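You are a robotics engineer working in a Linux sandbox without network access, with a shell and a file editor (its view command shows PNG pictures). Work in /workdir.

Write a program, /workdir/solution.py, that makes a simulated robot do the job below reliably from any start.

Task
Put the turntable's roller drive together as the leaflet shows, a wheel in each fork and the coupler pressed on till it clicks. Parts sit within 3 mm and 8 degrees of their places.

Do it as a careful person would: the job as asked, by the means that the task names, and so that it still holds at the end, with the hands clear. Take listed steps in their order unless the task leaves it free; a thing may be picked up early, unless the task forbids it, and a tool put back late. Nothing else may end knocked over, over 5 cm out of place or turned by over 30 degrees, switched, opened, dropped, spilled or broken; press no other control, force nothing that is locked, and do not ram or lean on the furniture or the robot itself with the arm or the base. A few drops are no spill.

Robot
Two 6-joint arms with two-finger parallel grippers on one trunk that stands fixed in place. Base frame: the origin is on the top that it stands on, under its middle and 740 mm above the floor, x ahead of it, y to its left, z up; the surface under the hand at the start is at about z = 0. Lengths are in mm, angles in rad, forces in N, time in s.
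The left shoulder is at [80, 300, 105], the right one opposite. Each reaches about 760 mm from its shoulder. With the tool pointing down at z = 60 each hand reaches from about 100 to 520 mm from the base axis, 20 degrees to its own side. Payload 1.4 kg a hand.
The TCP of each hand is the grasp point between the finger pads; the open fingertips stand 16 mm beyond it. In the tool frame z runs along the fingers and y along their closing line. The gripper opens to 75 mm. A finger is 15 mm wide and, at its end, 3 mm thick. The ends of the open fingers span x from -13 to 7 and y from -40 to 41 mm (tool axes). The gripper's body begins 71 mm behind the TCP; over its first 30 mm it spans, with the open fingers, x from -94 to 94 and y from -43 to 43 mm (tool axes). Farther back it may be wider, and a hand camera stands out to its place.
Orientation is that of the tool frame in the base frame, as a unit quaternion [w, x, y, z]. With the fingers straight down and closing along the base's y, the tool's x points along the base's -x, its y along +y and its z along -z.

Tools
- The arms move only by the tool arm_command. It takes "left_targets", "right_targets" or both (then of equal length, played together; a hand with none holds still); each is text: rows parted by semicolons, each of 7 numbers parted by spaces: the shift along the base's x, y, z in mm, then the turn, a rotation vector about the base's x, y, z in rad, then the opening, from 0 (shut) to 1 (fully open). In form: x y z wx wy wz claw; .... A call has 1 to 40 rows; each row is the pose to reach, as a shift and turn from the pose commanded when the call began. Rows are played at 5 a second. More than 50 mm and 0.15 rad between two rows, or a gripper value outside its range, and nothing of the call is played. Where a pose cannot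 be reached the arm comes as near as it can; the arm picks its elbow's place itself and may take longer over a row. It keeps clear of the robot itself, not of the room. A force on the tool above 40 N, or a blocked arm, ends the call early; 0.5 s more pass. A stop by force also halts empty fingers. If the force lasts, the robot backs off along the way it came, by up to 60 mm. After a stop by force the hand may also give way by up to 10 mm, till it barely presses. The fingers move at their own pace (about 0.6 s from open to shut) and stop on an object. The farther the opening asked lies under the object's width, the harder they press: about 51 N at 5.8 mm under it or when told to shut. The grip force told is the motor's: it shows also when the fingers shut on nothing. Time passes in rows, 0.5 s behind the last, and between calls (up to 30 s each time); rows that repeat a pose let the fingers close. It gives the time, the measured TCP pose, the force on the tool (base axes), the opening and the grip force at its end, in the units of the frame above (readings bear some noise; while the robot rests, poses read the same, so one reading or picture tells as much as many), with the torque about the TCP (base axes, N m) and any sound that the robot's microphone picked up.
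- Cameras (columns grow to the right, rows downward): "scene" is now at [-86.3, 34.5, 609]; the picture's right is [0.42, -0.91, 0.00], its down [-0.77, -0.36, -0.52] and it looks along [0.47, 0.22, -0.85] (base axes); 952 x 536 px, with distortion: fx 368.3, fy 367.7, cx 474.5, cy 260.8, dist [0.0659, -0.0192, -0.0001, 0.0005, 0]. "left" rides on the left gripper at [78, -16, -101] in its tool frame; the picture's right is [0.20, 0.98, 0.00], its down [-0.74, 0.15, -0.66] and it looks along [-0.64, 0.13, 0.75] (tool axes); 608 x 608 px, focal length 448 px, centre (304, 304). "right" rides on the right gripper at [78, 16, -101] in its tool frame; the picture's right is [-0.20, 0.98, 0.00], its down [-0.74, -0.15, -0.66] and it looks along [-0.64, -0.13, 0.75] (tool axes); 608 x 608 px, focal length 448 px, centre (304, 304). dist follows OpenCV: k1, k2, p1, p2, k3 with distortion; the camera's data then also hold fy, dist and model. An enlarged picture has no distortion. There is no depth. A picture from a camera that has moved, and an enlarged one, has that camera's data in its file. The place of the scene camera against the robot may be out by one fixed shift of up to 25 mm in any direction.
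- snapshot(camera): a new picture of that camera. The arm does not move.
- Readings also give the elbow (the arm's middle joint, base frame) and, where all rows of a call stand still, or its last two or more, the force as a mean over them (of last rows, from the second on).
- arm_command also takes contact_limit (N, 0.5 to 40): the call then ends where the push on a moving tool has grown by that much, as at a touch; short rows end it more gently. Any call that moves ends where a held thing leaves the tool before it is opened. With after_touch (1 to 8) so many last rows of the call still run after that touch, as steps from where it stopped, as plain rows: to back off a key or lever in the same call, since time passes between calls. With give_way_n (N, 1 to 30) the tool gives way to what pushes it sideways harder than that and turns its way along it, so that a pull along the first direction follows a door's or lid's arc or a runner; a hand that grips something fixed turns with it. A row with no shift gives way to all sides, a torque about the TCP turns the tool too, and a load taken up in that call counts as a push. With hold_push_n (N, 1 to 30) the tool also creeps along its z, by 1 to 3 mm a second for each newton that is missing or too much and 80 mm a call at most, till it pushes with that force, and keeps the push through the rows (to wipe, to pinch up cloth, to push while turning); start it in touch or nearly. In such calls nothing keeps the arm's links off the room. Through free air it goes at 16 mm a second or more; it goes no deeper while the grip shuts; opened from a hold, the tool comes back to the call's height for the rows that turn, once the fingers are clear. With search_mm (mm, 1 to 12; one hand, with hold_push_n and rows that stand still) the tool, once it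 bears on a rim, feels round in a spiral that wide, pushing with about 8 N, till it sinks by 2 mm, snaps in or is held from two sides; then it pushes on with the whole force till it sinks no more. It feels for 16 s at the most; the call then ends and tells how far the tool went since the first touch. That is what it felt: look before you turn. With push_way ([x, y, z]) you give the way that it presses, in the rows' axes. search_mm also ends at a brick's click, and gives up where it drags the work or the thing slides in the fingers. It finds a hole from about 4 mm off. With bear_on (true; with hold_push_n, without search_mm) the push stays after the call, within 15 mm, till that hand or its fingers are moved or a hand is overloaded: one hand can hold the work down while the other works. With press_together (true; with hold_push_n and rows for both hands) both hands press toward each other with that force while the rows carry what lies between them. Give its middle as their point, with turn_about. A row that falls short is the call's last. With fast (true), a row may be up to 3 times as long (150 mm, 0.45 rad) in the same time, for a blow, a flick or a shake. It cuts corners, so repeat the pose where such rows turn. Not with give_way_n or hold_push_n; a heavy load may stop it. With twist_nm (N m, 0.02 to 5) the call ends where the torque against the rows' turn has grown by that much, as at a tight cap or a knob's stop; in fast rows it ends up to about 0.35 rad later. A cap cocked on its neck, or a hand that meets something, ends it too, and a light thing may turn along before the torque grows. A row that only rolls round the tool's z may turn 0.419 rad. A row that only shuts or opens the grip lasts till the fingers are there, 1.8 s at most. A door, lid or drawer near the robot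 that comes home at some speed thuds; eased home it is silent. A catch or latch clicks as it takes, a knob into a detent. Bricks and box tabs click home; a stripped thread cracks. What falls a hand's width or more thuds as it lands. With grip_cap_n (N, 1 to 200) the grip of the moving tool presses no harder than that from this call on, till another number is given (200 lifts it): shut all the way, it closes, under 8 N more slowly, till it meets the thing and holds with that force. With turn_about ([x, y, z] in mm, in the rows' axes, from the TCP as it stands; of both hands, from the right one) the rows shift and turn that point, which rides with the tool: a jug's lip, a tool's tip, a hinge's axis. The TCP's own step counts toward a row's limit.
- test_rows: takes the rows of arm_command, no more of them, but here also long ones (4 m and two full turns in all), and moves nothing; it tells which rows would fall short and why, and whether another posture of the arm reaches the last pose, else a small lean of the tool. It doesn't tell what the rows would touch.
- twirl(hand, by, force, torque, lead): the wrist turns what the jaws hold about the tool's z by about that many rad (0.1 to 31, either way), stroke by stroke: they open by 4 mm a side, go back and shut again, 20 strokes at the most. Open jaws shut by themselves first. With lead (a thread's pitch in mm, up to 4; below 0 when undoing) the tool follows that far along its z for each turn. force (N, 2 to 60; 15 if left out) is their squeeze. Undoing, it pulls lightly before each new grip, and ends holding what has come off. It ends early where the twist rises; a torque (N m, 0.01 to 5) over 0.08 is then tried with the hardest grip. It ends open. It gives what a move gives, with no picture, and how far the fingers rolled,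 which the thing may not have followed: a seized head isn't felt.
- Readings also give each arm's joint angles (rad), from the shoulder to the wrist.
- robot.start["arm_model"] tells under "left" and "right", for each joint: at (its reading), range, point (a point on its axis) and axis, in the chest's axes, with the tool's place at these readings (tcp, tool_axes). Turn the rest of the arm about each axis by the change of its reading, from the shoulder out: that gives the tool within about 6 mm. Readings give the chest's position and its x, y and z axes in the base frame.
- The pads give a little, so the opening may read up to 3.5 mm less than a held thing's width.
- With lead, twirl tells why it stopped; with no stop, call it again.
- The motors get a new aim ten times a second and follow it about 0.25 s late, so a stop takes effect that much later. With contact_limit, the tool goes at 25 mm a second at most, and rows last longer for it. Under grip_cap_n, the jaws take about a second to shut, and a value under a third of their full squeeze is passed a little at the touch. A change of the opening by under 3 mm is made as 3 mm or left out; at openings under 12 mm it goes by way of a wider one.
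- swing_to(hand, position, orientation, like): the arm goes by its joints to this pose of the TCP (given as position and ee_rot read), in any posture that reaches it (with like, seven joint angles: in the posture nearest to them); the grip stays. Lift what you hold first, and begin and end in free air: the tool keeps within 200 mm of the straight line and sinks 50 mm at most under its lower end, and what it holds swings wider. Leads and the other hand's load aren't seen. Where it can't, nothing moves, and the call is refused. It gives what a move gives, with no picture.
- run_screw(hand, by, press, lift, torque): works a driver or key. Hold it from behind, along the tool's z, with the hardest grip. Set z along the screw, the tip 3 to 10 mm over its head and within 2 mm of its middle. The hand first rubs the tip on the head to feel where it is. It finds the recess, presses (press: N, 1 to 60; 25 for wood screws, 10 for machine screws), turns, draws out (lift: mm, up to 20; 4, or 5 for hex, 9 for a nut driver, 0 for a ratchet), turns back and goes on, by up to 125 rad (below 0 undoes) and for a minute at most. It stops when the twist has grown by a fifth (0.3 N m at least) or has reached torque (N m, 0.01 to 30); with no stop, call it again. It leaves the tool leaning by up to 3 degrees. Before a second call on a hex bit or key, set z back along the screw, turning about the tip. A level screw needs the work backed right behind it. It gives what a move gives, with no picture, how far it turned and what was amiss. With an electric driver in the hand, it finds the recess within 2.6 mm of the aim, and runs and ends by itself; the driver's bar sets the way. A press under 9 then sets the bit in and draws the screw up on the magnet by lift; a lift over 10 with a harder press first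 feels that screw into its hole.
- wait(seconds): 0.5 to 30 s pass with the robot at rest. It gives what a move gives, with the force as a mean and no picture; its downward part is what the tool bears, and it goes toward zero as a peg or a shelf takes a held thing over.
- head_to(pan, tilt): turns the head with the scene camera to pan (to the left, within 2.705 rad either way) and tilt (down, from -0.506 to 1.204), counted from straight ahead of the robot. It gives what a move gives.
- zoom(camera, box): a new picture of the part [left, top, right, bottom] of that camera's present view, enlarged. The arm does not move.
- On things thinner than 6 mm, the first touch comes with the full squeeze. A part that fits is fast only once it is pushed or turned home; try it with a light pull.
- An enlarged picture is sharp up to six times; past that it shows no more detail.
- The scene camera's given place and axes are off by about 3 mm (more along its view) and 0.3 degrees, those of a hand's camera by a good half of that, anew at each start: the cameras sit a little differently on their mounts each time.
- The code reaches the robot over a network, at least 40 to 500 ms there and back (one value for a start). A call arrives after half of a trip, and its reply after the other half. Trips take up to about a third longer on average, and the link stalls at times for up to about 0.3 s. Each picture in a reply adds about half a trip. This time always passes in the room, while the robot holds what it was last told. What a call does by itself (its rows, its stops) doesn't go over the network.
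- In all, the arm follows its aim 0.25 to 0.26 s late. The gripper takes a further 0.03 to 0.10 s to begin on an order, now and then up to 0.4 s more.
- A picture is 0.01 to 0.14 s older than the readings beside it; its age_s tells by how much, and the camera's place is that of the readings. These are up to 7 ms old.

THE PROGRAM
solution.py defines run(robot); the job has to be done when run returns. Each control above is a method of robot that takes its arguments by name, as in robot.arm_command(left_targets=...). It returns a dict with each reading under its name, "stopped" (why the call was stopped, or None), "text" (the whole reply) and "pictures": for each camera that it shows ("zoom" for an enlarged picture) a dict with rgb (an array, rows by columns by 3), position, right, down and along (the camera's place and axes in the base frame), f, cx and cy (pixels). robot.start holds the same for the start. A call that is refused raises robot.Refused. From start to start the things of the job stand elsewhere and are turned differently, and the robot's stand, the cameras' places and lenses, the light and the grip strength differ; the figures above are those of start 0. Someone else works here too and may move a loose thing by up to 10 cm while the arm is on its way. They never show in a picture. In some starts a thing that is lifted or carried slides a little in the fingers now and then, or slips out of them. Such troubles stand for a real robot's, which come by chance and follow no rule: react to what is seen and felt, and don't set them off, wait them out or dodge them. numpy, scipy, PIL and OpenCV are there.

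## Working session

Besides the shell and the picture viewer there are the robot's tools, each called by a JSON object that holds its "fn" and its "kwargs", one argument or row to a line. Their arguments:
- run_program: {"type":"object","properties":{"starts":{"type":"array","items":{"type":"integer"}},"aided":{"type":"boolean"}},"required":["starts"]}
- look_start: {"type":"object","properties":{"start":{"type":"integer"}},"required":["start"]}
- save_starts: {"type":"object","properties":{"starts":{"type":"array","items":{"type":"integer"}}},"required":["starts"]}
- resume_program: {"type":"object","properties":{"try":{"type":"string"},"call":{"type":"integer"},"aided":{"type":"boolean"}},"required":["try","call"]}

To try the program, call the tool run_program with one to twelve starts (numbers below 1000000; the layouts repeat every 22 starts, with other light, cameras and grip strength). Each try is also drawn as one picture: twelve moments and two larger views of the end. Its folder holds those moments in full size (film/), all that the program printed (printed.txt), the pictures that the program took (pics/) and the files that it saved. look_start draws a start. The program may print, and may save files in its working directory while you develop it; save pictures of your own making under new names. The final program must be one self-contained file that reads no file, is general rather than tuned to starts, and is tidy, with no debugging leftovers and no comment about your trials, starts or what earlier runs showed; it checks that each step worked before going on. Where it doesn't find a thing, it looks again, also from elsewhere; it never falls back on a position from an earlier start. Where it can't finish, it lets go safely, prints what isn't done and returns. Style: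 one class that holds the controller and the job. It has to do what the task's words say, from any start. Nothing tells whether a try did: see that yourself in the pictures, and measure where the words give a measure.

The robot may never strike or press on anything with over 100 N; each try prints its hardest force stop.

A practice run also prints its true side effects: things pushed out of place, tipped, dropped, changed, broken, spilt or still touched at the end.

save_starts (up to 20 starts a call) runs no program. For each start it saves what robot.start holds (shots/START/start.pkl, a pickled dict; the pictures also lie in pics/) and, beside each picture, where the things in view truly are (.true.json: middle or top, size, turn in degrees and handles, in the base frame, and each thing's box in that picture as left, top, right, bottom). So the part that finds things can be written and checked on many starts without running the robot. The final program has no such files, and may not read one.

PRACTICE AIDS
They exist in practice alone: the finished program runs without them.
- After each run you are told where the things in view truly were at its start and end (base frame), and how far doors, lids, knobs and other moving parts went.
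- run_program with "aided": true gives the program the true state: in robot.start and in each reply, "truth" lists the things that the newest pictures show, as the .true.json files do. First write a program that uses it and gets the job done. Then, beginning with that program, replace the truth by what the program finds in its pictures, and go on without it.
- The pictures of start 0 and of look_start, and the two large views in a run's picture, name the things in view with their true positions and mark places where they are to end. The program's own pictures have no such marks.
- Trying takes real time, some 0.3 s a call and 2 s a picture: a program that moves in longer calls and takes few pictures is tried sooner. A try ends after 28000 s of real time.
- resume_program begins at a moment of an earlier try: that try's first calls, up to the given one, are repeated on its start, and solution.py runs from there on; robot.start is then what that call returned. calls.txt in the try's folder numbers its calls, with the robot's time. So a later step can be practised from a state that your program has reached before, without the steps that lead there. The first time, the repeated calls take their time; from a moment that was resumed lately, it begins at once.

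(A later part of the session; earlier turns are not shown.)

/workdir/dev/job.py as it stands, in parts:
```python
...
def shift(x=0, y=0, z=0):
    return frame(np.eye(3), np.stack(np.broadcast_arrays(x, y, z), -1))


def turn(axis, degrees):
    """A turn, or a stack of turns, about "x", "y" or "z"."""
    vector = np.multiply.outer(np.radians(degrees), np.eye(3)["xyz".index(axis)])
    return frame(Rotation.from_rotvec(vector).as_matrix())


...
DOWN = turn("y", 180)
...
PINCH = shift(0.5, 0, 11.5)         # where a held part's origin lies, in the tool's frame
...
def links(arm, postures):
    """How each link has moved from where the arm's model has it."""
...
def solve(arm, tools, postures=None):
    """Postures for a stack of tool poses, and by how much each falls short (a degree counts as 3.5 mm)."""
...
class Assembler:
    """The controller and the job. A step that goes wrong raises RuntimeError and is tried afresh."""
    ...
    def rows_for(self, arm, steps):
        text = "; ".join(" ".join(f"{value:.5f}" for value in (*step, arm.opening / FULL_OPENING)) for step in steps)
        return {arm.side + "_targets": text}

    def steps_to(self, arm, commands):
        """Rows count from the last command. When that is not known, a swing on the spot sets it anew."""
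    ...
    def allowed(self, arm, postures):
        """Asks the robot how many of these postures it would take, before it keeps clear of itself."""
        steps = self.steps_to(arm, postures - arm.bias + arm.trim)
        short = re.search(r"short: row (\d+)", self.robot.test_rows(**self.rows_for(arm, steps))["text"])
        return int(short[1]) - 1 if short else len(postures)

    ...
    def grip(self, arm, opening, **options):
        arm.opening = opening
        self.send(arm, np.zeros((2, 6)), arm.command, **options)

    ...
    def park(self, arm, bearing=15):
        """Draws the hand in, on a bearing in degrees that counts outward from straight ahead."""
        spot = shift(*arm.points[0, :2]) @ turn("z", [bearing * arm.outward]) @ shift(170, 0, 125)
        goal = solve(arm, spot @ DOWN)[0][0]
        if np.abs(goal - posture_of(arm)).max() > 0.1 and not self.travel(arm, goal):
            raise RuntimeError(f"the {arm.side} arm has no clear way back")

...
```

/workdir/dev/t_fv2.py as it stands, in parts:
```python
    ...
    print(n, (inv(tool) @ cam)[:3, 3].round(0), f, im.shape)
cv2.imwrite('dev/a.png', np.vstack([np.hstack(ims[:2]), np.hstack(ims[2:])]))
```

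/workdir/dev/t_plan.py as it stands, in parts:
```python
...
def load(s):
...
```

{"fn": "run_program", "kwargs": {
  "starts": [6601,2223,4401,111,6604,4404,6609,6618,4418,6621,6602,6614],
  "aided": true
}}

```text
start 6601: the program ran to its end; ended at 400 s after 317 calls; force stops 0; side effects: none; picture: runs/050_start6601/film.png
truly, at the start (base frame, mm): turntable plinth middle [323.0, 360.0, 30.0], turned -80.0 degrees; roller guide middle [353.0, 619.0, 8.0], turned 25.0 degrees; turntable wheel middle [308.0, 21.0, 11.0], turned 44.0 degrees; turntable wheel middle [206.0, 163.0, 11.0], turned -41.0 degrees; drive coupler middle [394.0, 78.0, 9.0], turned 179.0 degrees; wheel rest middle [232.0, 15.0, 4.0], turned -90.0 degrees
truly, at the end (base frame, mm): turntable plinth middle [323.0, 360.0, 30.0], turned -80.0 degrees; roller guide middle [339.0, 364.0, 42.0], turned -80.0 degrees; turntable wheel middle [402.0, 375.0, 45.0], turned -170.0 degrees; turntable wheel middle [119.0, 309.0, 11.0], turned -69.0 degrees; turntable wheel middle [271.0, 422.0, 45.0], turned -50.0 degrees; drive coupler middle [394.0, 78.0, 9.0], turned 179.0 degrees; wheel rest middle [232.0, 15.0, 4.0], turned -90.0 degrees; leaflet middle [589.0, 344.0, 133.0], turned -89.0 degrees
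Trying again, as the wheel is no longer where it was seen.
Trying again, as the left arm has no clear posture for its next step.
Trying again, as neither hand can take the wheel where it was seen.
Trying again, as neither hand can take the wheel where it was seen.
Trying again, as neither hand can take the wheel where it was seen.
Trying again, as the left arm has no clear posture for its next step.
Trying again, as neither hand can take the wheel where it was seen.
Trying again, as neither hand can take the wheel where it was seen.
Trying again, as neither hand can take the wheel where it was seen.
Trying again, as neither hand can take the wheel where it was seen.
Trying again, as neither hand can take the wheel where it was seen.
Trying again, as neither hand can take the wheel where it was seen.
Not done: wheel 3 is not in its place.
Not done: the coupler is not in its place.

start 2223: the program ran to its end; ended at 597 s after 460 calls; force stops 0; side effects: none; picture: runs/050_start2223/film.png
truly, at the start (base frame, mm): turntable plinth middle [323.0, 360.0, 30.0], turned -80.0 degrees; roller guide middle [353.0, 619.0, 8.0], turned 25.0 degrees; turntable wheel middle [308.0, 21.0, 11.0], turned 44.0 degrees; turntable wheel middle [206.0, 163.0, 11.0], turned -41.0 degrees; drive coupler middle [394.0, 78.0, 9.0], turned 179.0 degrees; wheel rest middle [232.0, 15.0, 4.0], turned -90.0 degrees
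truly, at the end (base frame, mm): turntable plinth middle [323.0, 360.0, 30.0], turned -80.0 degrees; roller guide middle [339.0, 363.0, 42.0], turned -80.0 degrees; turntable wheel middle [401.0, 375.0, 45.0], turned -169.0 degrees; turntable wheel middle [296.0, 285.0, 45.0], turned -111.0 degrees; turntable wheel middle [270.0, 421.0, 45.0], turned -49.0 degrees; drive coupler middle [323.0, 360.0, 60.0], turned -81.0 degrees; wheel rest middle [232.0, 15.0, 4.0], turned -90.0 degrees; leaflet middle [589.0, 344.0, 133.0], turned -89.0 degrees
Trying again, as the coupler is no longer where it was seen.

start 4401: the program ran to its end; ended at 517 s after 438 calls; force stops 0; side effects: none; picture: runs/050_start4401/film.png
truly, at the start (base frame, mm): turntable plinth middle [323.0, 360.0, 30.0], turned -80.0 degrees; roller guide middle [353.0, 619.0, 8.0], turned 25.0 degrees; turntable wheel middle [308.0, 21.0, 11.0], turned 44.0 degrees; turntable wheel middle [206.0, 163.0, 11.0], turned -41.0 degrees; drive coupler middle [394.0, 78.0, 9.0], turned 179.0 degrees; wheel rest middle [232.0, 15.0, 4.0], turned -90.0 degrees
truly, at the end (base frame, mm): turntable plinth middle [323.0, 360.0, 30.0], turned -80.0 degrees; roller guide middle [312.0, 373.0, 42.0], turned 38.0 degrees; turntable wheel middle [402.0, 371.0, 45.0], turned -172.0 degrees; turntable wheel middle [293.0, 287.0, 45.0], turned -113.0 degrees; turntable wheel middle [274.0, 423.0, 45.0], turned -52.0 degrees; drive coupler middle [323.0, 360.0, 60.0], turned 161.0 degrees; wheel rest middle [232.0, 15.0, 4.0], turned -90.0 degrees; leaflet middle [589.0, 344.0, 133.0], turned -89.0 degrees

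start 111: the program ran to its end; ended at 643 s after 405 calls; force stops 0; side effects: none; picture: runs/050_start111/film.png
truly, at the start (base frame, mm): turntable plinth middle [323.0, 360.0, 30.0], turned -80.0 degrees; roller guide middle [353.0, 619.0, 8.0], turned 25.0 degrees; turntable wheel middle [308.0, 21.0, 11.0], turned 44.0 degrees; turntable wheel middle [206.0, 163.0, 11.0], turned -41.0 degrees; drive coupler middle [394.0, 78.0, 9.0], turned 179.0 degrees; wheel rest middle [232.0, 15.0, 4.0], turned -90.0 degrees
truly, at the end (base frame, mm): turntable plinth middle [323.0, 360.0, 30.0], turned -80.0 degrees; roller guide middle [339.0, 363.0, 42.0], turned -80.0 degrees; turntable wheel middle [401.0, 375.0, 45.0], turned -170.0 degrees; turntable wheel middle [296.0, 285.0, 45.0], turned -109.0 degrees; turntable wheel middle [270.0, 422.0, 45.0], turned -50.0 degrees; drive coupler middle [323.0, 360.0, 60.0], turned 160.0 degrees; wheel rest middle [232.0, 15.0, 4.0], turned -90.0 degrees; leaflet middle [589.0, 344.0, 133.0], turned -89.0 degrees

start 6604: the program ran to its end; ended at 557 s after 436 calls; force stops 0; side effects: none; picture: runs/050_start6604/film.png
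truly, at the start (base frame, mm): turntable plinth middle [295.0, 224.0, 30.0], turned -91.0 degrees; roller guide middle [124.0, 484.0, 8.0], turned 60.0 degrees; turntable wheel middle [103.0, 102.0, 11.0], turned 63.0 degrees; turntable wheel middle [164.0, 70.0, 11.0], turned 124.0 degrees; turntable wheel middle [435.0, 77.0, 11.0], turned -61.0 degrees; drive coupler middle [434.0, -180.0, 9.0], turned 116.0 degrees; leaflet middle [596.0, 154.0, 133.0], turned -89.0 degrees; wheel rest middle [232.0, -85.0, 4.0], turned -90.0 degrees
truly, at the end (base frame, mm): turntable plinth middle [295.0, 224.0, 30.0], turned -91.0 degrees; roller guide middle [311.0, 224.0, 42.0], turned -90.0 degrees; turntable wheel middle [375.0, 224.0, 45.0], turned -180.0 degrees; turntable wheel middle [254.0, 293.0, 45.0], turned 120.0 degrees; turntable wheel middle [255.0, 154.0, 45.0], turned -120.0 degrees; drive coupler middle [295.0, 224.0, 60.0], turned 149.0 degrees; wheel rest middle [232.0, -85.0, 4.0], turned -90.0 degrees
Trying again, as the hand does not come to its mark.
Trying again, as the wheel slipped out of the fingers.

start 4404: the program ran to its end; ended at 425 s after 320 calls; force stops 0; side effects: none; picture: runs/050_start4404/film.png
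truly, at the start (base frame, mm): turntable plinth middle [295.0, 224.0, 30.0], turned -91.0 degrees; roller guide middle [124.0, 484.0, 8.0], turned 60.0 degrees; turntable wheel middle [103.0, 102.0, 11.0], turned 63.0 degrees; turntable wheel middle [164.0, 70.0, 11.0], turned 124.0 degrees; turntable wheel middle [435.0, 77.0, 11.0], turned -61.0 degrees; drive coupler middle [434.0, -180.0, 9.0], turned 116.0 degrees; leaflet middle [596.0, 154.0, 133.0], turned -89.0 degrees; wheel rest middle [232.0, -85.0, 4.0], turned -90.0 degrees
truly, at the end (base frame, mm): turntable plinth middle [306.0, 251.0, 30.0], turned -91.0 degrees; roller guide middle [323.0, 251.0, 42.0], turned -90.0 degrees; turntable wheel middle [386.0, 250.0, 45.0], turned -180.0 degrees; turntable wheel middle [266.0, 320.0, 45.0], turned 120.0 degrees; turntable wheel middle [266.0, 182.0, 45.0], turned -119.0 degrees; drive coupler middle [306.0, 251.0, 60.0], turned 149.0 degrees; wheel rest middle [232.0, -85.0, 4.0], turned -90.0 degrees

start 6609: the program ran to its end; ended at 495 s after 338 calls; force stops 0; side effects: none; picture: runs/050_start6609/film.png
truly, at the start (base frame, mm): turntable plinth middle [332.0, 201.0, 30.0], turned -97.0 degrees; roller guide middle [263.0, 525.0, 8.0], turned 59.0 degrees; turntable wheel middle [80.0, 146.0, 11.0], turned 11.0 degrees; turntable wheel middle [141.0, 8.0, 11.0], turned 12.0 degrees; turntable wheel middle [430.0, -50.0, 11.0], turned 177.0 degrees; drive coupler middle [105.0, 81.0, 9.0], turned -34.0 degrees; leaflet middle [587.0, 248.0, 133.0], turned -86.0 degrees; wheel rest middle [232.0, -85.0, 4.0], turned -90.0 degrees
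truly, at the end (base frame, mm): turntable plinth middle [332.0, 201.0, 30.0], turned -97.0 degrees; roller guide middle [326.0, 217.0, 42.0], turned 19.0 degrees; turntable wheel middle [305.0, 277.0, 45.0], turned -71.0 degrees; turntable wheel middle [411.0, 186.0, 45.0], turned -10.0 degrees; turntable wheel middle [279.0, 141.0, 45.0], turned -131.0 degrees; drive coupler middle [332.0, 201.0, 60.0], turned 23.0 degrees; wheel rest middle [232.0, -85.0, 4.0], turned -90.0 degrees; leaflet middle [587.0, 248.0, 133.0], turned -86.0 degrees

start 6618: the program ran to its end; ended at 540 s after 338 calls; force stops 0; side effects: none; picture: runs/050_start6618/film.png
truly, at the start (base frame, mm): turntable plinth middle [263.0, 278.0, 30.0], turned -106.0 degrees; roller guide middle [161.0, 532.0, 8.0], turned -80.0 degrees; turntable wheel middle [354.0, 19.0, 11.0], turned 38.0 degrees; turntable wheel middle [36.0, 95.0, 11.0], turned 64.0 degrees; turntable wheel middle [326.0, 100.0, 11.0], turned 100.0 degrees; drive coupler middle [103.0, 55.0, 9.0], turned 110.0 degrees; leaflet middle [532.0, 319.0, 133.0], turned -86.0 degrees; wheel rest middle [182.0, -35.0, 4.0], turned -90.0 degrees
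truly, at the end (base frame, mm): turntable plinth middle [263.0, 278.0, 30.0], turned -106.0 degrees; roller guide middle [251.0, 267.0, 42.0], turned 133.0 degrees; turntable wheel middle [340.0, 255.0, 45.0], turned 163.0 degrees; turntable wheel middle [246.0, 357.0, 45.0], turned 103.0 degrees; turntable wheel middle [205.0, 224.0, 45.0], turned -137.0 degrees; drive coupler middle [263.0, 278.0, 60.0], turned 133.0 degrees; wheel rest middle [182.0, -35.0, 4.0], turned -90.0 degrees; leaflet middle [532.0, 319.0, 133.0], turned -86.0 degrees
Trying again, as the roller guide is no longer where it was seen.

start 4418: the program ran to its end; ended at 464 s after 312 calls; force stops 0; side effects: none; picture: runs/050_start4418/film.png
truly, at the start (base frame, mm): turntable plinth middle [263.0, 278.0, 30.0], turned -106.0 degrees; roller guide middle [161.0, 532.0, 8.0], turned -80.0 degrees; turntable wheel middle [354.0, 19.0, 11.0], turned 38.0 degrees; turntable wheel middle [36.0, 95.0, 11.0], turned 64.0 degrees; turntable wheel middle [326.0, 100.0, 11.0], turned 100.0 degrees; drive coupler middle [103.0, 55.0, 9.0], turned 110.0 degrees; leaflet middle [532.0, 319.0, 133.0], turned -86.0 degrees; wheel rest middle [182.0, -35.0, 4.0], turned -90.0 degrees
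truly, at the end (base frame, mm): turntable plinth middle [263.0, 278.0, 30.0], turned -106.0 degrees; roller guide middle [252.0, 267.0, 42.0], turned 133.0 degrees; turntable wheel middle [341.0, 255.0, 45.0], turned 163.0 degrees; turntable wheel middle [245.0, 356.0, 45.0], turned -77.0 degrees; turntable wheel middle [206.0, 222.0, 45.0], turned -137.0 degrees; drive coupler middle [263.0, 278.0, 60.0], turned 133.0 degrees; wheel rest middle [182.0, -35.0, 4.0], turned -90.0 degrees; leaflet middle [532.0, 319.0, 133.0], turned -86.0 degrees

start 6621: the program ran to its end; ended at 546 s after 422 calls; force stops 0; side effects: none; picture: runs/050_start6621/film.png
truly, at the start (base frame, mm): turntable plinth middle [289.0, 331.0, 30.0], turned 92.0 degrees; roller guide middle [310.0, 643.0, 8.0], turned 97.0 degrees; turntable wheel middle [163.0, -15.0, 11.0], turned -128.0 degrees; turntable wheel middle [52.0, 158.0, 11.0], turned -38.0 degrees; turntable wheel middle [310.0, 166.0, 11.0], turned -76.0 degrees; drive coupler middle [136.0, 114.0, 9.0], turned 156.0 degrees; leaflet middle [554.0, 338.0, 133.0], turned -97.0 degrees; wheel rest middle [232.0, 15.0, 4.0], turned -90.0 degrees
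truly, at the end (base frame, mm): turntable plinth middle [289.0, 331.0, 30.0], turned 92.0 degrees; roller guide middle [281.0, 316.0, 42.0], turned 151.0 degrees; turntable wheel middle [370.0, 333.0, 45.0], turned 1.0 degrees; turntable wheel middle [248.0, 400.0, 45.0], turned -59.0 degrees; turntable wheel middle [250.0, 260.0, 45.0], turned 62.0 degrees; drive coupler middle [289.0, 331.0, 60.0], turned 153.0 degrees; wheel rest middle [232.0, 15.0, 4.0], turned -90.0 degrees; leaflet middle [554.0, 338.0, 133.0], turned -97.0 degrees
Trying again, as the left arm has no clear posture for its next step.

start 6602: the program ran to its end; ended at 729 s after 482 calls; force stops 0; side effects: none; picture: runs/050_start6602/film.png
truly, at the start (base frame, mm): turntable plinth middle [265.0, -218.0, 30.0], turned 73.0 degrees; roller guide middle [221.0, 85.0, 8.0], turned -140.0 degrees; turntable wheel middle [362.0, -496.0, 11.0], turned -20.0 degrees; turntable wheel middle [317.0, -509.0, 11.0], turned 63.0 degrees; turntable wheel middle [94.0, -538.0, 11.0], turned 124.0 degrees; drive coupler middle [95.0, -428.0, 9.0], turned -171.0 degrees; wheel rest middle [232.0, -485.0, 4.0], turned -90.0 degrees; leaflet middle [575.0, -94.0, 133.0], turned -81.0 degrees
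truly, at the end (base frame, mm): turntable plinth middle [265.0, -218.0, 30.0], turned 73.0 degrees; roller guide middle [254.0, -229.0, 42.0], turned 132.0 degrees; turntable wheel middle [206.0, -272.0, 45.0], turned 42.0 degrees; turntable wheel middle [248.0, -140.0, 45.0], turned 102.0 degrees; turntable wheel middle [342.0, -242.0, 45.0], turned 163.0 degrees; drive coupler middle [265.0, -218.0, 60.0], turned -107.0 degrees; wheel rest middle [232.0, -485.0, 4.0], turned -90.0 degrees
Trying again, as the right arm has no clear posture for its next step.
Trying again, as the right arm has no clear posture for its next step.
Trying again, as the right arm has no clear posture for its next step.

start 6614: the program ran to its end; ended at 429 s after 292 calls; force stops 0; side effects: none; picture: runs/050_start6614/film.png
truly, at the start (base frame, mm): turntable plinth middle [353.0, 203.0, 30.0], turned -93.0 degrees; roller guide middle [351.0, 455.0, 8.0], turned 12.0 degrees; turntable wheel middle [398.0, 32.0, 11.0], turned -165.0 degrees; turntable wheel middle [182.0, 113.0, 11.0], turned 129.0 degrees; turntable wheel middle [463.0, 20.0, 11.0], turned 170.0 degrees; drive coupler middle [227.0, -208.0, 9.0], turned 142.0 degrees; leaflet middle [602.0, 217.0, 133.0], turned -89.0 degrees; wheel rest middle [232.0, -85.0, 4.0], turned -90.0 degrees
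truly, at the end (base frame, mm): turntable plinth middle [353.0, 203.0, 30.0], turned -93.0 degrees; roller guide middle [346.0, 218.0, 42.0], turned 28.0 degrees; turntable wheel middle [316.0, 274.0, 45.0], turned 118.0 degrees; turntable wheel middle [311.0, 136.0, 45.0], turned 58.0 degrees; turntable wheel middle [433.0, 200.0, 45.0], turned 178.0 degrees; drive coupler middle [353.0, 203.0, 60.0], turned 26.0 degrees; wheel rest middle [232.0, -85.0, 4.0], turned -90.0 degrees
```

```bash
cd /workdir && grep -vE "   fit" runs/050_start6601/log.txt | awk '/^\[19[0-9] /{p=1} p' | cut -c1-200 | head -120
```

```text
[191 259s]    follow l [234.17 599.9  118.77] err [ 0.16 -0.1   0.27] dq [ 2. -1.  1. -0.  3. -3.] F [-1.2, -1.7, -1.2] w 31.8
[191 259s]    visit left lean 0 q [-0.92  0.25  1.52  1.37  1.57 -1.71]
[192 259s]    TRUTH pli[323, 360, 30]-80/0 gui[339, 364, 42]-80/0 whe[402, 375, 45]-170/0 whe[271, 422, 45]-50/0 cou[394, 78, 9]179/0
[193 259s]    REC wheel 0.00 [226. 551. 164.]
[194 259s]    REC wheel 0.64 [268. 427.  44.]
[195 259s]    REC wheel 0.23 [416. 483.  18.]
[196 259s]    REC wheel 0.30 [322. 502.  41.]
[197 259s]    REC wheel 0.00 [174. 639. 211.]
[198 259s]    REC wheel 0.00 [176. 631. 200.]
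[198 259s] park right 15
[200 268s]    TRUTH pli[323, 360, 30]-80/0 gui[339, 364, 42]-80/0 whe[402, 375, 45]-170/0 whe[271, 422, 45]-50/0 cou[394, 78, 9]179/0
[201 268s]    REC wheel 0.24 [403. 250.  54.]
[202 268s]    REC wheel 0.34 [306. 293.  27.]
[203 268s]    REC wheel 0.36 [408. 695.  20.]
[204 268s]    REC wheel 0.45 [224. 354.   0.]
[205 268s]    REC wheel 0.31 [268. 818.  10.]
[206 268s]    REC wheel 0.33 [204. 412.  15.]
[206 268s] look_at left 
[208 281s]    follow l [122.31 383.86 118.75] err [0.81 0.36 0.25] dq [ 3. -1. -1. -2. -0.  1.] F [0.4, 0.8, -0.1] w 31.8
[208 281s]    visit left lean 0 q [-0.89 -0.48  2.17  1.45  1.57 -0.11]
[209 281s]    TRUTH pli[323, 360, 30]-80/0 gui[339, 364, 42]-80/0 whe[402, 375, 45]-170/0 whe[123, 394, 11]-124/0 whe[271, 422, 45]-50/0 cou[394, 78, 9]179/0
[210 281s]    REC wheel 0.00 [157. 369. 174.]
[211 281s]    REC wheel 0.00 [164. 372. 169.]
[212 281s]    REC wheel 0.99 [127. 400.  12.]
[212 281s] park right
[212 281s]    bother left 59.8
[212 281s]    bother right inf
[212 281s] pick left wheel  
[213 285s] grip left 35 -> 35.1 0.0
[214 285s]    NOT ALLOWED 28 36 [-1.09 -0.05  2.31  1.18  1.43 -0.19]
[215 285s]    NOT ALLOWED 29 36 [-1.21  0.03  2.32  1.17  1.31 -0.36]
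[217 289s]    follow l [128.08 400.35  60.73] err [ 0.51  0.05 -0.27] dq [ 2.  4. -1. -0.  0.  4.] F [-0.6, -0.3, 1.0] w 35.1
[217 289s]    visit left lean 11 q [-0.9  -0.27  2.3   1.25  1.7   0.33]
[218 289s]    TRUTH pli[323, 360, 30]-80/0 gui[339, 364, 42]-80/0 whe[402, 375, 45]-170/0 whe[119, 311, 11]-68/137 whe[271, 422, 45]-50/0 cou[394, 78, 9]179/0
[219 289s]    REC wheel 0.00 [164. 367.  91.]
[220 289s]    REC wheel 0.20 [187. 419.  88.]
[221 289s]    REC wheel 0.00 [141. 330. 148.]
[222 289s]    REC wheel 0.35 [ 25. 377.  39.]
[223 289s]    REC wheel 0.00 [122. 410.  11.]
[223 289s] !! TROUBLE in pick the wheel is no longer where it was seen
[223 289s] withdraw
[224 296s]    follow l [128.49 399.21  98.43] err [ 0.41 -1.14 -0.32] dq [ 5. -2.  3.  0. -1.  6.] F [-0.5, 0.6, -0.9] w 35.1
[224 296s] fetch wheel 
[224 296s] find wheel
[225 296s]    TRUTH pli[323, 360, 30]-80/0 gui[339, 364, 42]-80/0 whe[402, 375, 45]-170/0 whe[271, 422, 45]-50/0 cou[394, 78, 9]179/0
[226 296s]    REC wheel 0.00 [169. 337. 140.]
[227 296s]    REC wheel 0.00 [ 79. 347. 139.]
[228 296s]    REC wheel 0.00 [204. 440. 106.]
[229 296s]    REC wheel 0.38 [210. 659.   7.]
[229 296s] park right 15
[231 302s]    TRUTH pli[323, 360, 30]-80/0 gui[339, 364, 42]-80/0 whe[402, 375, 45]-170/0 whe[119, 309, 11]-69/138 whe[271, 422, 45]-50/0 cou[394, 78, 9]179/0
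[232 302s]    REC wheel 0.34 [300. 290.  34.]
[233 302s]    REC wheel 0.33 [230. 427.  54.]
[234 302s]    REC wheel 0.29 [277. 475.  25.]
[235 302s]    REC wheel 0.54 [142. 345.  28.]
[236 302s]    REC wheel 0.25 [209. 327.  36.]
[237 302s]    REC wheel 0.17 [206. 712.  21.]
[239 311s]    TRUTH pli[323, 360, 30]-80/0 gui[339, 364, 42]-80/0 whe[402, 375, 45]-170/0 whe[119, 309, 11]-69/138 whe[271, 422, 45]-50/0 cou[394, 78, 9]179/0
[240 311s]    REC wheel 0.22 [209. 273.  56.]
[241 311s]    REC wheel 0.45 [205. 324.  44.]
[242 311s]    REC wheel 0.36 [226. 271.  27.]
[243 311s]    REC wheel 0.26 [200. 475.  13.]
[244 311s]    REC wheel 0.27 [149. 364.  20.]
[245 311s]    REC wheel 0.28 [207. 409.  18.]
[247 322s]    TRUTH pli[323, 360, 30]-80/0 gui[339, 364, 42]-80/0 whe[402, 375, 45]-170/0 whe[119, 309, 11]-69/138 cou[394, 78, 9]179/0
[248 322s]    REC wheel 0.34 [296. 479.  52.]
[249 322s]    REC wheel 0.34 [285. 463.  63.]
[250 322s]    REC wheel 0.40 [591. 843.  13.]
[251 322s]    REC wheel 0.43 [223. 286.  19.]
[252 322s]    REC wheel 0.25 [400. 254.  26.]
[253 322s]    REC wheel 0.44 [215. 344.  14.]
[253 322s] look_at left 
[255 334s]    follow l [211.83 324.66 119.28] err [-0.03 -0.31  0.78] dq [ -4. -10.   3.  -3.  -5.  -6.] F [1.3, 0.4, 1.8] w 35.1
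[255 334s]    visit left lean 0 q [-0.43 -0.42  2.13  1.42  1.57  1.14]
[256 334s]    TRUTH pli[323, 360, 30]-80/0 gui[339, 364, 42]-80/0 whe[402, 375, 45]-170/0 whe[119, 309, 11]-69/138 whe[271, 422, 45]-50/0 cou[394, 78, 9]179/0
[257 334s]    REC wheel 0.00 [258. 261. 136.]
[258 334s]    REC wheel 0.50 [330. 360.  48.]
[259 334s]    REC wheel 0.00 [150. 294. 103.]
[260 334s]    REC wheel 0.39 [209. 675.  11.]
[261 334s]    REC wheel 0.89 [124. 316.  11.]
[261 334s] park right
[261 334s]    bother left 527.2
[261 334s]    bother right inf
[261 334s] pick left wheel  
[262 341s] grip left 35 -> 35.1 0.1
[262 341s] !! TROUBLE in visit the left arm has no clear posture for its next step
[262 341s] withdraw
[262 341s] fetch wheel 
[262 341s] find wheel
[263 341s]    TRUTH pli[323, 360, 30]-80/0 gui[339, 364, 42]-80/0 whe[402, 375, 45]-170/0 whe[119, 309, 11]-69/138 whe[271, 422, 45]-50/0 cou[394, 78, 9]179/0
[264 341s]    REC wheel 0.00 [268. 265. 133.]
[265 341s]    REC wheel 0.51 [330. 361.  46.]
[266 341s]    REC wheel 0.00 [149. 294. 101.]
[267 341s]    REC wheel 0.88 [123. 316.  11.]
[267 341s] park right
[267 341s]    bother left inf
[267 341s]    bother right inf
[267 341s] !! TROUBLE in fetch neither hand can take the wheel where it was seen
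[267 341s] withdraw
[267 341s] fetch wheel 
[267 341s] find wheel
[268 341s]    TRUTH pli[323, 360, 30]-80/0 gui[339, 364, 42]-80/0 whe[402, 375, 45]-170/0 whe[119, 309, 11]-69/138 whe[271, 422, 45]-50/0 cou[394, 78, 9]179/0
[269 341s]    REC wheel 0.00 [264. 265. 118.]
[270 341s]    REC wheel 0.50 [330. 361.  47.]
[271 341s]    REC wheel 0.00 [150. 294. 102.]
[272 341s]    REC wheel 0.88 [124. 316.  11.]
[272 341s] park right
[272 341s]    bother left inf
[272 341s]    bother right inf
[272 341s] !! TROUBLE in fetch neither hand can take the wheel where it was seen
[272 341s] withdraw
[272 341s] fetch wheel 
[272 341s] find wheel
[273 341s]    TRUTH pli[323, 360, 30]-80/0 gui[339, 364, 42]-80/0 whe[402, 375, 45]-170/0 whe[119, 309, 11]-69/138 whe[271, 422, 45]-50/0 cou[394, 78, 9]179/0
[274 341s]    REC wheel 0.00 [259. 262. 131.]
[275 341s]    REC wheel 0.49 [330. 361.  47.]
[276 341s]    REC wheel 0.00 [148. 296.  99.]
[277 341s]    REC wheel 0.88 [124. 316.  11.]
[277 341s] park right
[277 341s]    bother left inf
```

```bash
cd /workdir && grep -B28 "TROUBLE in descend" runs/050_start6604/log.txt | grep -v "   fit" | cut -c1-200; echo; grep -E "TROUBLE|NOT ALLOWED|visit|bother|pick|insert|set_down|look_at" runs/050_start6602/log.txt | cut -c1-150 | awk '/NOT ALLOWED/{n++; next} {if(n) print "   (" n " not allowed)"; n=0; print}' | head -120
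```

```text
[172 215s]    bother right 65.2
[172 215s] pick left wheel  
[173 219s] grip left 35 -> 34.9 0.1
[175 227s]    follow l [434.31  85.98  60.2 ] err [-0.72  1.33 -0.05] dq [ -3. -10.  19.  -9.  -2.   1.] F [-2.4, 2.5, -1.1] w 34.9
[175 227s]    visit left lean 1 q [ 0.57  0.88  0.78  1.49  1.58 -0.48]
[176 227s]    TRUTH pli[295, 224, 30]-91/0 gui[312, 224, 42]-91/0 whe[375, 224, 45]179/18 whe[256, 294, 45]120/0 whe[435, 77, 11]-61/0 cou[434, -180, 9]116/0
[177 227s]    REC wheel 0.99 [439.  85.  13.]
[179 229s]    follow l [439.45  84.74  63.01] err [-0.28 -0.21  1.43] dq [ 2. -1. -4.  4.  4.  1.] F [-2.6, 1.1, -1.0] w 34.9
[179 229s]    visit left lean 0 q [ 0.56  0.89  0.75  1.5   1.57 -0.48]
[179 229s] descend left  
[180 229s]    AIM [-1.48 -2.63 51.06] [ 0.12 -0.18 -0.3 ]
[181 230s]    follow l [441.1   88.9   29.76] err [-0.08  1.84 -3.68] dq [-4.  7.  2. -0. -3. -4.] F [4.2, -2.1, 1.2] w 34.9
[182 230s]    AIM [ 2.16  1.06 17.65] [0.5  0.75 0.03]
[183 231s]    follow l [441.36  86.85   8.99] err [ 0.05  0.46 -2.59] dq [-0.  2.  6. -7.  2.  2.] F [1.6, -0.9, 0.8] w 34.9
[185 235s]    ease l err [ 1.48  0.69 -1.95] dq [-2.  2.  4. -2.  2.  2.] trim [-0. -1.  0. -1.  0.  1.] F [0.9, -0.7, 0.1]
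[186 235s]    AIM [ 2.17  1.25 -1.86] [0.09 0.1  0.28]
[188 239s]    ease l err [-1.53 -0.78  0.27] dq [ 2. -3.  3. -6. -3. -2.] trim [ 1. -3. -2.  0. -1. -1.] F [1.6, -0.5, 0.2]
[189 239s]    AIM [-2.05 -0.27  0.66] [-0.33 -0.2  -0.19]
[191 242s]    ease l err [-0.75  1.31  3.78] dq [ -2. -10.   1.  -2.  -2.  -4.] trim [-1. -1. -3.  3.  0.  0.] F [-2.1, 0.8, -0.7]
[192 242s]    AIM [-0.86  0.88  4.18] [-0.51 -0.53 -0.01]
[192 242s] !! TROUBLE in descend the hand does not come to its mark

[8 14s] look_at right 
[10 24s]    visit right lean 0 q [ 0.36 -0.07  1.88  1.33  1.56  0.1 ]
[21 30s]    bother left 52.9
[21 30s]    bother right 3.1
[21 30s] pick right roller guide  
[24 47s]    visit right lean 0 q [1.24 0.87 0.76 1.5  1.57 0.02]
[28 51s]    visit right lean 0 q [ 1.27  0.87  0.79  1.48  1.56 -0.11]
[38 63s] insert roller guide 0
[41 76s]    visit right lean 1 q [ 0.32 -0.07  1.95  1.25  1.56  0.48]
[68 106s]    bother left inf
[68 106s]    bother right 0.4
[68 106s] pick right wheel  
[71 119s]    visit right lean 1 q [-1.38  0.03  2.01  1.11  1.58 -0.4 ]
[75 122s]    visit right lean 0 q [-1.37  0.07  1.97  1.1   1.57 -0.38]
[83 130s] insert wheel 0
[85 139s]    visit right lean 0 q [0.16 0.2  1.69 1.25 1.57 0.47]
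[135 194s] look_at right 
[137 211s]    visit right lean 0 q [-0.63  0.4   1.32  1.42  1.57 -1.67]
[140 211s]    bother left inf
[140 211s]    bother right 2.4
[140 211s] pick right wheel  
[143 218s]    visit right lean 1 q [-0.52  0.23  1.78  1.13  1.58 -1.61]
[147 222s]    visit right lean 1 q [-0.52  0.22  1.79  1.13  1.58 -1.62]
[155 229s] insert wheel 1
[157 237s]    visit right lean 0 q [ 0.88  0.02  1.88  1.24  1.57 -0.9 ]
[188 271s]    bother left inf
[188 271s]    bother right 0.2
[188 271s] pick right wheel  
[191 287s]    visit right lean 1 q [-0.54  0.49  1.42  1.26  1.57 -0.2 ]
[195 290s]    visit right lean 0 q [-0.54  0.5   1.39  1.24  1.57 -0.18]
[208 306s] insert wheel 2
   (1 not allowed)
[209 306s] !! TROUBLE in visit the right arm has no clear posture for its next step
[210 308s] set_down right
[216 318s]    visit right lean 0 q [-0.58  0.36  1.65  1.13  1.57  0.46]
[222 330s]    visit right lean 0 q [ 0.38 -0.35  2.15  1.34  1.57 -0.37]
[224 330s] TROUBLE NOT SEATED wheel 2 guide h0.2
[226 338s]    visit right lean 0 q [ 0.01 -0.41  2.18  1.36  1.57  0.83]
[228 338s] TROUBLE NOT SEATED wheel 2 guide h0.4
[232 338s]    bother left inf
[232 338s]    bother right 22.9
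[232 338s] pick right wheel  
[235 350s]    visit right lean 10 q [-0.68  0.28  1.73  1.07  1.4   0.37]
[239 353s]    visit right lean 10 q [-0.66  0.29  1.71  1.08  1.41  0.39]
[249 365s] insert wheel 2
   (1 not allowed)
[250 365s] !! TROUBLE in visit the right arm has no clear posture for its next step
[251 368s] set_down right
[257 380s]    visit right lean 0 q [-0.41  0.3   1.72  1.11  1.56 -0.93]
[263 390s]    visit right lean 0 q [ 0.34 -0.35  2.14  1.34  1.57 -0.41]
[265 390s] TROUBLE NOT SEATED wheel 2 guide h0.2
[267 398s]    visit right lean 0 q [ 0.02 -0.41  2.18  1.36  1.57  0.83]
[269 398s] TROUBLE NOT SEATED wheel 2 guide h0.4
[274 398s]    bother left inf
[274 398s]    bother right 31.7
[274 398s] pick right wheel  
[277 414s]    visit right lean 12 q [-0.52  0.37  1.58  1.27  1.37 -1.04]
[281 418s]    visit right lean 12 q [-0.51  0.37  1.59  1.27  1.38 -1.02]
[291 429s] insert wheel 2
   (1 not allowed)
[292 429s] !! TROUBLE in visit the right arm has no clear posture for its next step
[293 432s] set_down right
[300 448s]    visit right lean 9 q [-0.56  0.22  1.82  1.02  1.71  1.02]
[306 461s]    visit right lean 0 q [ 0.35 -0.34  2.14  1.33  1.58 -0.4 ]
[308 461s] TROUBLE NOT SEATED wheel 2 guide h0.2
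[310 470s]    visit right lean 0 q [ 0.01 -0.41  2.18  1.36  1.57  0.82]
[312 470s] TROUBLE NOT SEATED wheel 2 guide h0.4
[317 470s]    bother left inf
[317 470s]    bother right 35.6
[317 470s] pick right wheel  
[320 485s]    visit right lean 13 q [-0.64  0.52  1.41  1.43  1.57  0.93]
[324 488s]    visit right lean 12 q [-0.63  0.52  1.41  1.42  1.56  0.94]
[334 500s] insert wheel 2
[336 510s]    visit right lean 8 q [ 0.39 -0.22  2.13  1.36  1.62 -0.37]
[369 551s]    bother left inf
[369 551s]    bother right 50.7
[369 551s] pick right coupler  
   (3 not allowed)
[375 565s]    visit right lean 28 q [-1.22  0.11  2.14  1.38  1.64 -0.16]
   (1 not allowed)
[380 572s]    visit right lean 14 q [-1.36 -0.1   2.22  1.27  1.57  0.03]
   (2 not allowed)
[386 580s]    visit right lean 19 q [-1.35 -0.02  2.18  1.31  1.58  0.05]
[402 600s] set_down right
[408 612s]    visit right lean 14 q [-1.61  0.71  1.19  1.47  1.59 -0.04]
[417 625s]    bother left inf
[417 625s]    bother right 0.6
[417 625s] pick right coupler  
[420 636s]    visit right lean 2 q [-1.63  0.4   1.56  1.13  1.56 -0.23]
[424 639s]    visit right lean 1 q [-1.6   0.44  1.51  1.16  1.57 -0.22]
[437 654s] insert coupler 0
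[439 664s]    visit right lean 1 q [ 0.32 -0.07  1.93  1.28  1.55  0.43]
[468 701s]    visit right lean 0 q [0.17 0.19 1.65 1.3  1.58 0.45]
[472 711s]    visit right lean 0 q [ 0.89 -0.02  1.88  1.28  1.57 -0.93]
[476 718s]    visit right lean 0 q [ 0.37 -0.34  2.14  1.34  1.57 -0.41]
```

View /workdir/runs/050_start6601/film.png

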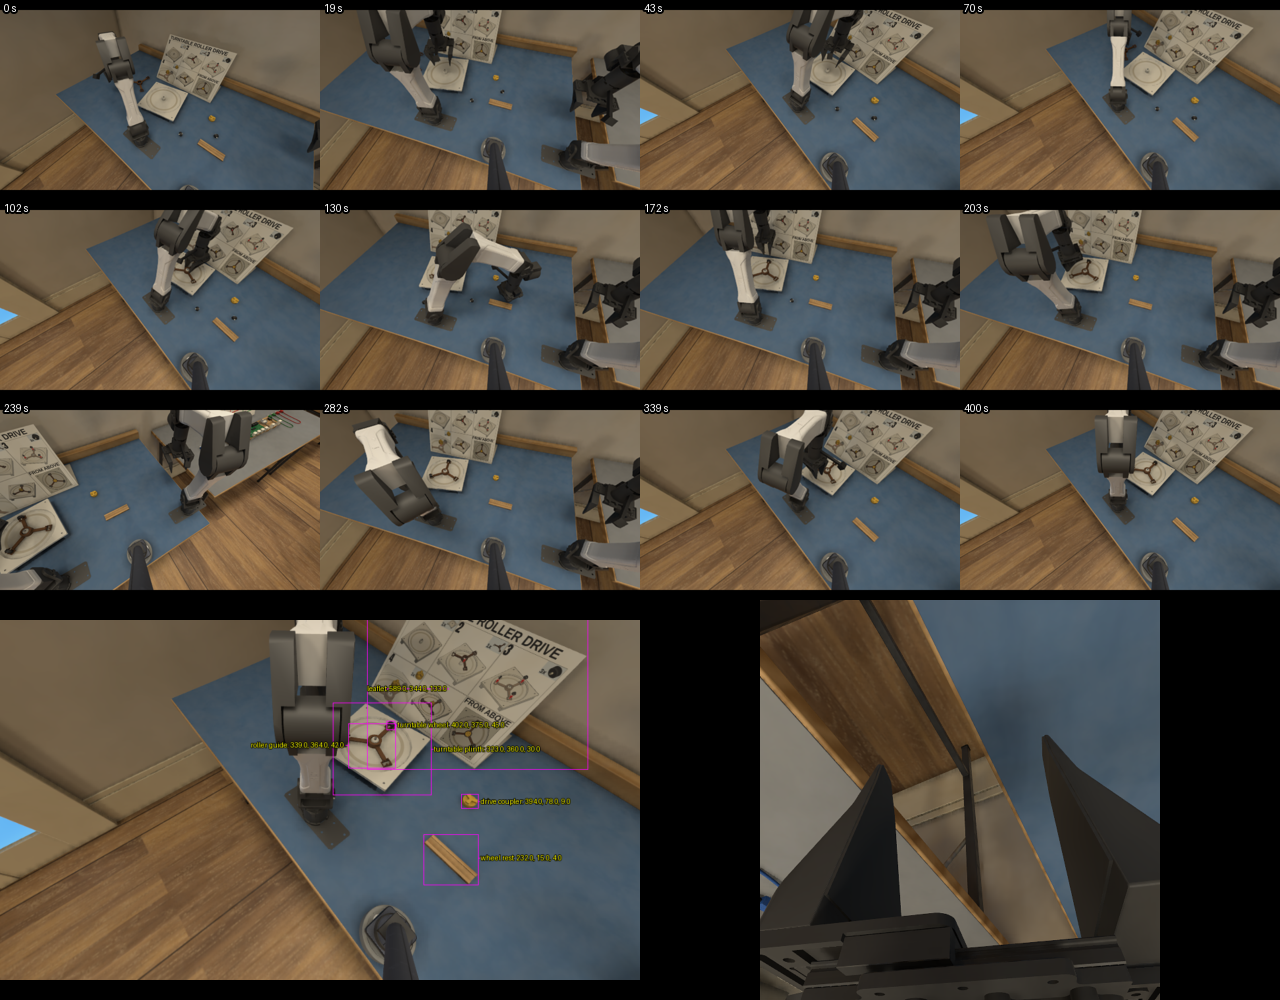

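```bash
cd /workdir && cat dev/job.py > solution.py && cat >> solution.py <<'E'


def run(robot):
    import pickle, os
    job = Assembler(robot)
    for a in job.arms:
        job.park(a, np.degrees(-a.reading[0]))
    seed = int(os.getcwd().split("start")[-1])
    arm = job.arms[seed % 2]
    job.grip(arm, 35)
    rng = np.random.default_rng(seed)
    out = []
    while len(out) < 450:
        bearing, z, roll = rng.uniform(-70, 70), rng.choice([11, 11, 45, rng.uniform(10, 130)]), rng.uniform(-115, 115)
        tilt = rng.uniform(0, 1) * np.array([rng.uniform(-45, 25), rng.uniform(-35, 35)])
        tools = (shift(*arm.points[0, :2]) @ turn("z", bearing) @ shift(np.linspace(215, 45, 40), 0, z) @ turn("y", -tilt[0])
                 @ turn("x", tilt[1]) @ turn("z", roll) @ DOWN @ inv(PINCH))
        q, short = solve(arm, tools)
        n = np.argmax(np.r_[short > 0.3, True])
        if n < 8:
            continue
        try:
            text = robot.test_rows(**job.rows_for(arm, job.steps_to(arm, q[:n])))["text"]
        except robot.Refused as e:
            print(e); continue
        out.append((q[:n], text))
    pickle.dump((arm, out), open("clear.pkl", "wb"))
E
```

```text
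(no output)
```

{"fn": "run_program", "kwargs": {
  "starts": [0,1,2,3],
  "aided": true
}}

```text
start 0: the program ran to its end; ended at 90 s after 457 calls; force stops 0; side effects: none; picture: runs/051_start0/film.png
truly, at the start (base frame, mm): turntable plinth middle [242.0, 268.0, 30.0], turned 91.0 degrees; roller guide middle [229.0, 569.0, 8.0], turned -133.0 degrees; turntable wheel middle [317.0, 15.0, 11.0], turned -171.0 degrees; turntable wheel middle [315.0, 70.0, 11.0], turned 103.0 degrees; turntable wheel middle [104.0, 40.0, 11.0], turned -72.0 degrees; drive coupler middle [-15.0, 126.0, 9.0], turned 73.0 degrees; leaflet middle [514.0, 340.0, 133.0], turned -100.0 degrees; wheel rest middle [182.0, -35.0, 4.0], turned -90.0 degrees
truly, at the end (base frame, mm): turntable plinth middle [242.0, 268.0, 30.0], turned 91.0 degrees; roller guide middle [229.0, 569.0, 8.0], turned -133.0 degrees; turntable wheel middle [317.0, 15.0, 11.0], turned -171.0 degrees; turntable wheel middle [315.0, 70.0, 11.0], turned 103.0 degrees; turntable wheel middle [104.0, 40.0, 11.0], turned -72.0 degrees; drive coupler middle [-15.0, 126.0, 9.0], turned 73.0 degrees; leaflet middle [514.0, 340.0, 133.0], turned -100.0 degrees; wheel rest middle [182.0, -35.0, 4.0], turned -90.0 degrees

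start 1: the program ran to its end; ended at 213 s after 457 calls; force stops 0; side effects: none; picture: runs/051_start1/film.png
truly, at the start (base frame, mm): turntable plinth middle [323.0, 360.0, 30.0], turned -80.0 degrees; roller guide middle [353.0, 619.0, 8.0], turned 25.0 degrees; turntable wheel middle [308.0, 21.0, 11.0], turned 44.0 degrees; turntable wheel middle [206.0, 163.0, 11.0], turned -41.0 degrees; drive coupler middle [394.0, 78.0, 9.0], turned 179.0 degrees; wheel rest middle [232.0, 15.0, 4.0], turned -90.0 degrees
truly, at the end (base frame, mm): turntable plinth middle [323.0, 360.0, 30.0], turned -80.0 degrees; roller guide middle [353.0, 619.0, 8.0], turned 25.0 degrees; turntable wheel middle [308.0, 21.0, 11.0], turned 44.0 degrees; turntable wheel middle [206.0, 163.0, 11.0], turned -41.0 degrees; drive coupler middle [394.0, 78.0, 9.0], turned 179.0 degrees; wheel rest middle [232.0, 15.0, 4.0], turned -90.0 degrees

start 2: the program ran to its end; ended at 131 s after 457 calls; force stops 0; side effects: none; picture: runs/051_start2/film.png
truly, at the start (base frame, mm): turntable plinth middle [265.0, -218.0, 30.0], turned 73.0 degrees; roller guide middle [221.0, 85.0, 8.0], turned -140.0 degrees; turntable wheel middle [362.0, -496.0, 11.0], turned -20.0 degrees; turntable wheel middle [317.0, -509.0, 11.0], turned 63.0 degrees; turntable wheel middle [94.0, -538.0, 11.0], turned 124.0 degrees; drive coupler middle [95.0, -428.0, 9.0], turned -171.0 degrees; wheel rest middle [232.0, -485.0, 4.0], turned -90.0 degrees; leaflet middle [575.0, -94.0, 133.0], turned -81.0 degrees
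truly, at the end (base frame, mm): turntable plinth middle [265.0, -218.0, 30.0], turned 73.0 degrees; roller guide middle [221.0, 85.0, 8.0], turned -140.0 degrees; turntable wheel middle [362.0, -496.0, 11.0], turned -20.0 degrees; turntable wheel middle [94.0, -538.0, 11.0], turned 124.0 degrees; drive coupler middle [95.0, -428.0, 9.0], turned -171.0 degrees; wheel rest middle [232.0, -485.0, 4.0], turned -90.0 degrees

start 3: the program ran to its end; ended at 57 s after 457 calls; force stops 0; side effects: none; picture: runs/051_start3/film.png
truly, at the start (base frame, mm): turntable plinth middle [315.0, 259.0, 30.0], turned -98.0 degrees; roller guide middle [247.0, 548.0, 8.0], turned 101.0 degrees; turntable wheel middle [88.0, 36.0, 11.0], turned 41.0 degrees; turntable wheel middle [373.0, -129.0, 11.0], turned -4.0 degrees; turntable wheel middle [255.0, 60.0, 11.0], turned -4.0 degrees; drive coupler middle [285.0, -46.0, 9.0], turned -101.0 degrees; leaflet middle [588.0, 300.0, 133.0], turned -90.0 degrees; wheel rest middle [232.0, -85.0, 4.0], turned -90.0 degrees
truly, at the end (base frame, mm): turntable plinth middle [315.0, 259.0, 30.0], turned -98.0 degrees; roller guide middle [247.0, 548.0, 8.0], turned 101.0 degrees; turntable wheel middle [88.0, 36.0, 11.0], turned 41.0 degrees; turntable wheel middle [373.0, -129.0, 11.0], turned -4.0 degrees; turntable wheel middle [255.0, 60.0, 11.0], turned -4.0 degrees; drive coupler middle [285.0, -46.0, 9.0], turned -101.0 degrees; wheel rest middle [232.0, -85.0, 4.0], turned -90.0 degrees; leaflet middle [588.0, 300.0, 133.0], turned -90.0 degrees
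```

```bash
cd /workdir && . dev/env && cat > dev/t_self.py <<'E'
import pickle, re, collections, numpy as np, cv2
from job import *
np.set_printoptions(precision=1, suppress=True, linewidth=200)
D = []
for s in range(4):
    arm, out = pickle.load(open(f'runs/051_start{s}/clear.pkl', 'rb'))
    print(arm.side, arm.points.tolist() if s < 2 else '', arm.eye[:3, 3], collections.Counter(re.sub(r'[-\d.]+', '', t.split('(')[-1].split(';')[0].split(': ')[-1]) for q, t in out))
    for q, t in out:
        m = re.search(r'short: row (\d+)', t)
        if m and 'body' in t and int(m[1]) > 1:
            k = int(m[1]) - 1
            D.append((arm, q[k - 1], q[k]))
print(len(D))
pickle.dump(D, open('dev/self.pkl', 'wb'))
im = np.full((900, 1800, 3), 255, np.uint8)
for arm, a, b in D:
    q = (a + b) / 2; fr = links(arm, q[None]); tool = fr[-1][0] @ arm.tool
    cam = (tool @ arm.eye)[:3, 3]
    c0 = cam - arm.points[0] * (1, 1, 0)
    c1 = (inv(fr[1][0]) @ np.r_[cam, 1])[:3] - arm.points[1]
    ax = (arm.points[2] - arm.points[1]); ax /= norm(ax)
    roll = abs(q[5]); col = tuple(int(v) for v in cv2.applyColorMap(np.uint8([[roll / 2.2 * 255]]), cv2.COLORMAP_JET)[0, 0])
    cv2.circle(im, (int(100 + 3.5 * np.hypot(*c0[:2])), int(880 - 3.2 * c0[2])), 2, col, -1)
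    cv2.circle(im, (int(1000 + 3.5 * norm(c1 - ax * (c1 @ ax))), int(700 - 3.2 * (c1 @ ax))), 2, col, -1)
for x in range(0, 201, 20):
    for x0 in (100, 1000): cv2.line(im, (int(x0 + 3.5 * x), 0), (int(x0 + 3.5 * x), 900), (200, 200, 200)); cv2.putText(im, str(x), (int(x0 + 3.5 * x), 15), 0, .45, 0)
for z in range(0, 260, 20):
    cv2.putText(im, str(z), (50, int(880 - 3.2 * z)), 0, .45, 0); cv2.putText(im, str(z - 40), (950, int(700 - 3.2 * (z - 40))), 0, .45, 0)
cv2.imwrite('dev/a.png', im)
E
python dev/t_self.py
```

```text
left [[59.9, 299.9, 64.0], [79.9, 299.7, 104.9], [191.8, 298.7, 344.0], [443.79999999999995, 296.59999999999997, 354.0], [482.29999999999995, 296.29999999999995, 279.5], [442.29999999999995, 296.09999999999997, 244.70000000000002]] [  77.7  -16.4 -100.9] Counter({"the arm would meet the robot's body": 428, 'every row is in reach': 22})
right [[59.9, -300.0, 64.19999999999999], [79.9, -299.8, 105.1], [195.6, -298.8, 342.4], [447.2, -296.7, 360.6], [485.5, -296.5, 285.9], [445.4, -296.3, 251.29999999999998]] [  77.1   16.1 -100.9] Counter({"the arm would meet the robot's body": 429, 'every row is in reach': 20, ' is at the shoulder)': 1})
left  [  77.8  -15.6 -101. ] Counter({"the arm would meet the robot's body": 423, 'every row is in reach': 25, ' is at the shoulder)': 2})
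right  [  78.4   16.2 -100.9] Counter({"the arm would meet the robot's body": 432, 'every row is in reach': 18})
1709
```

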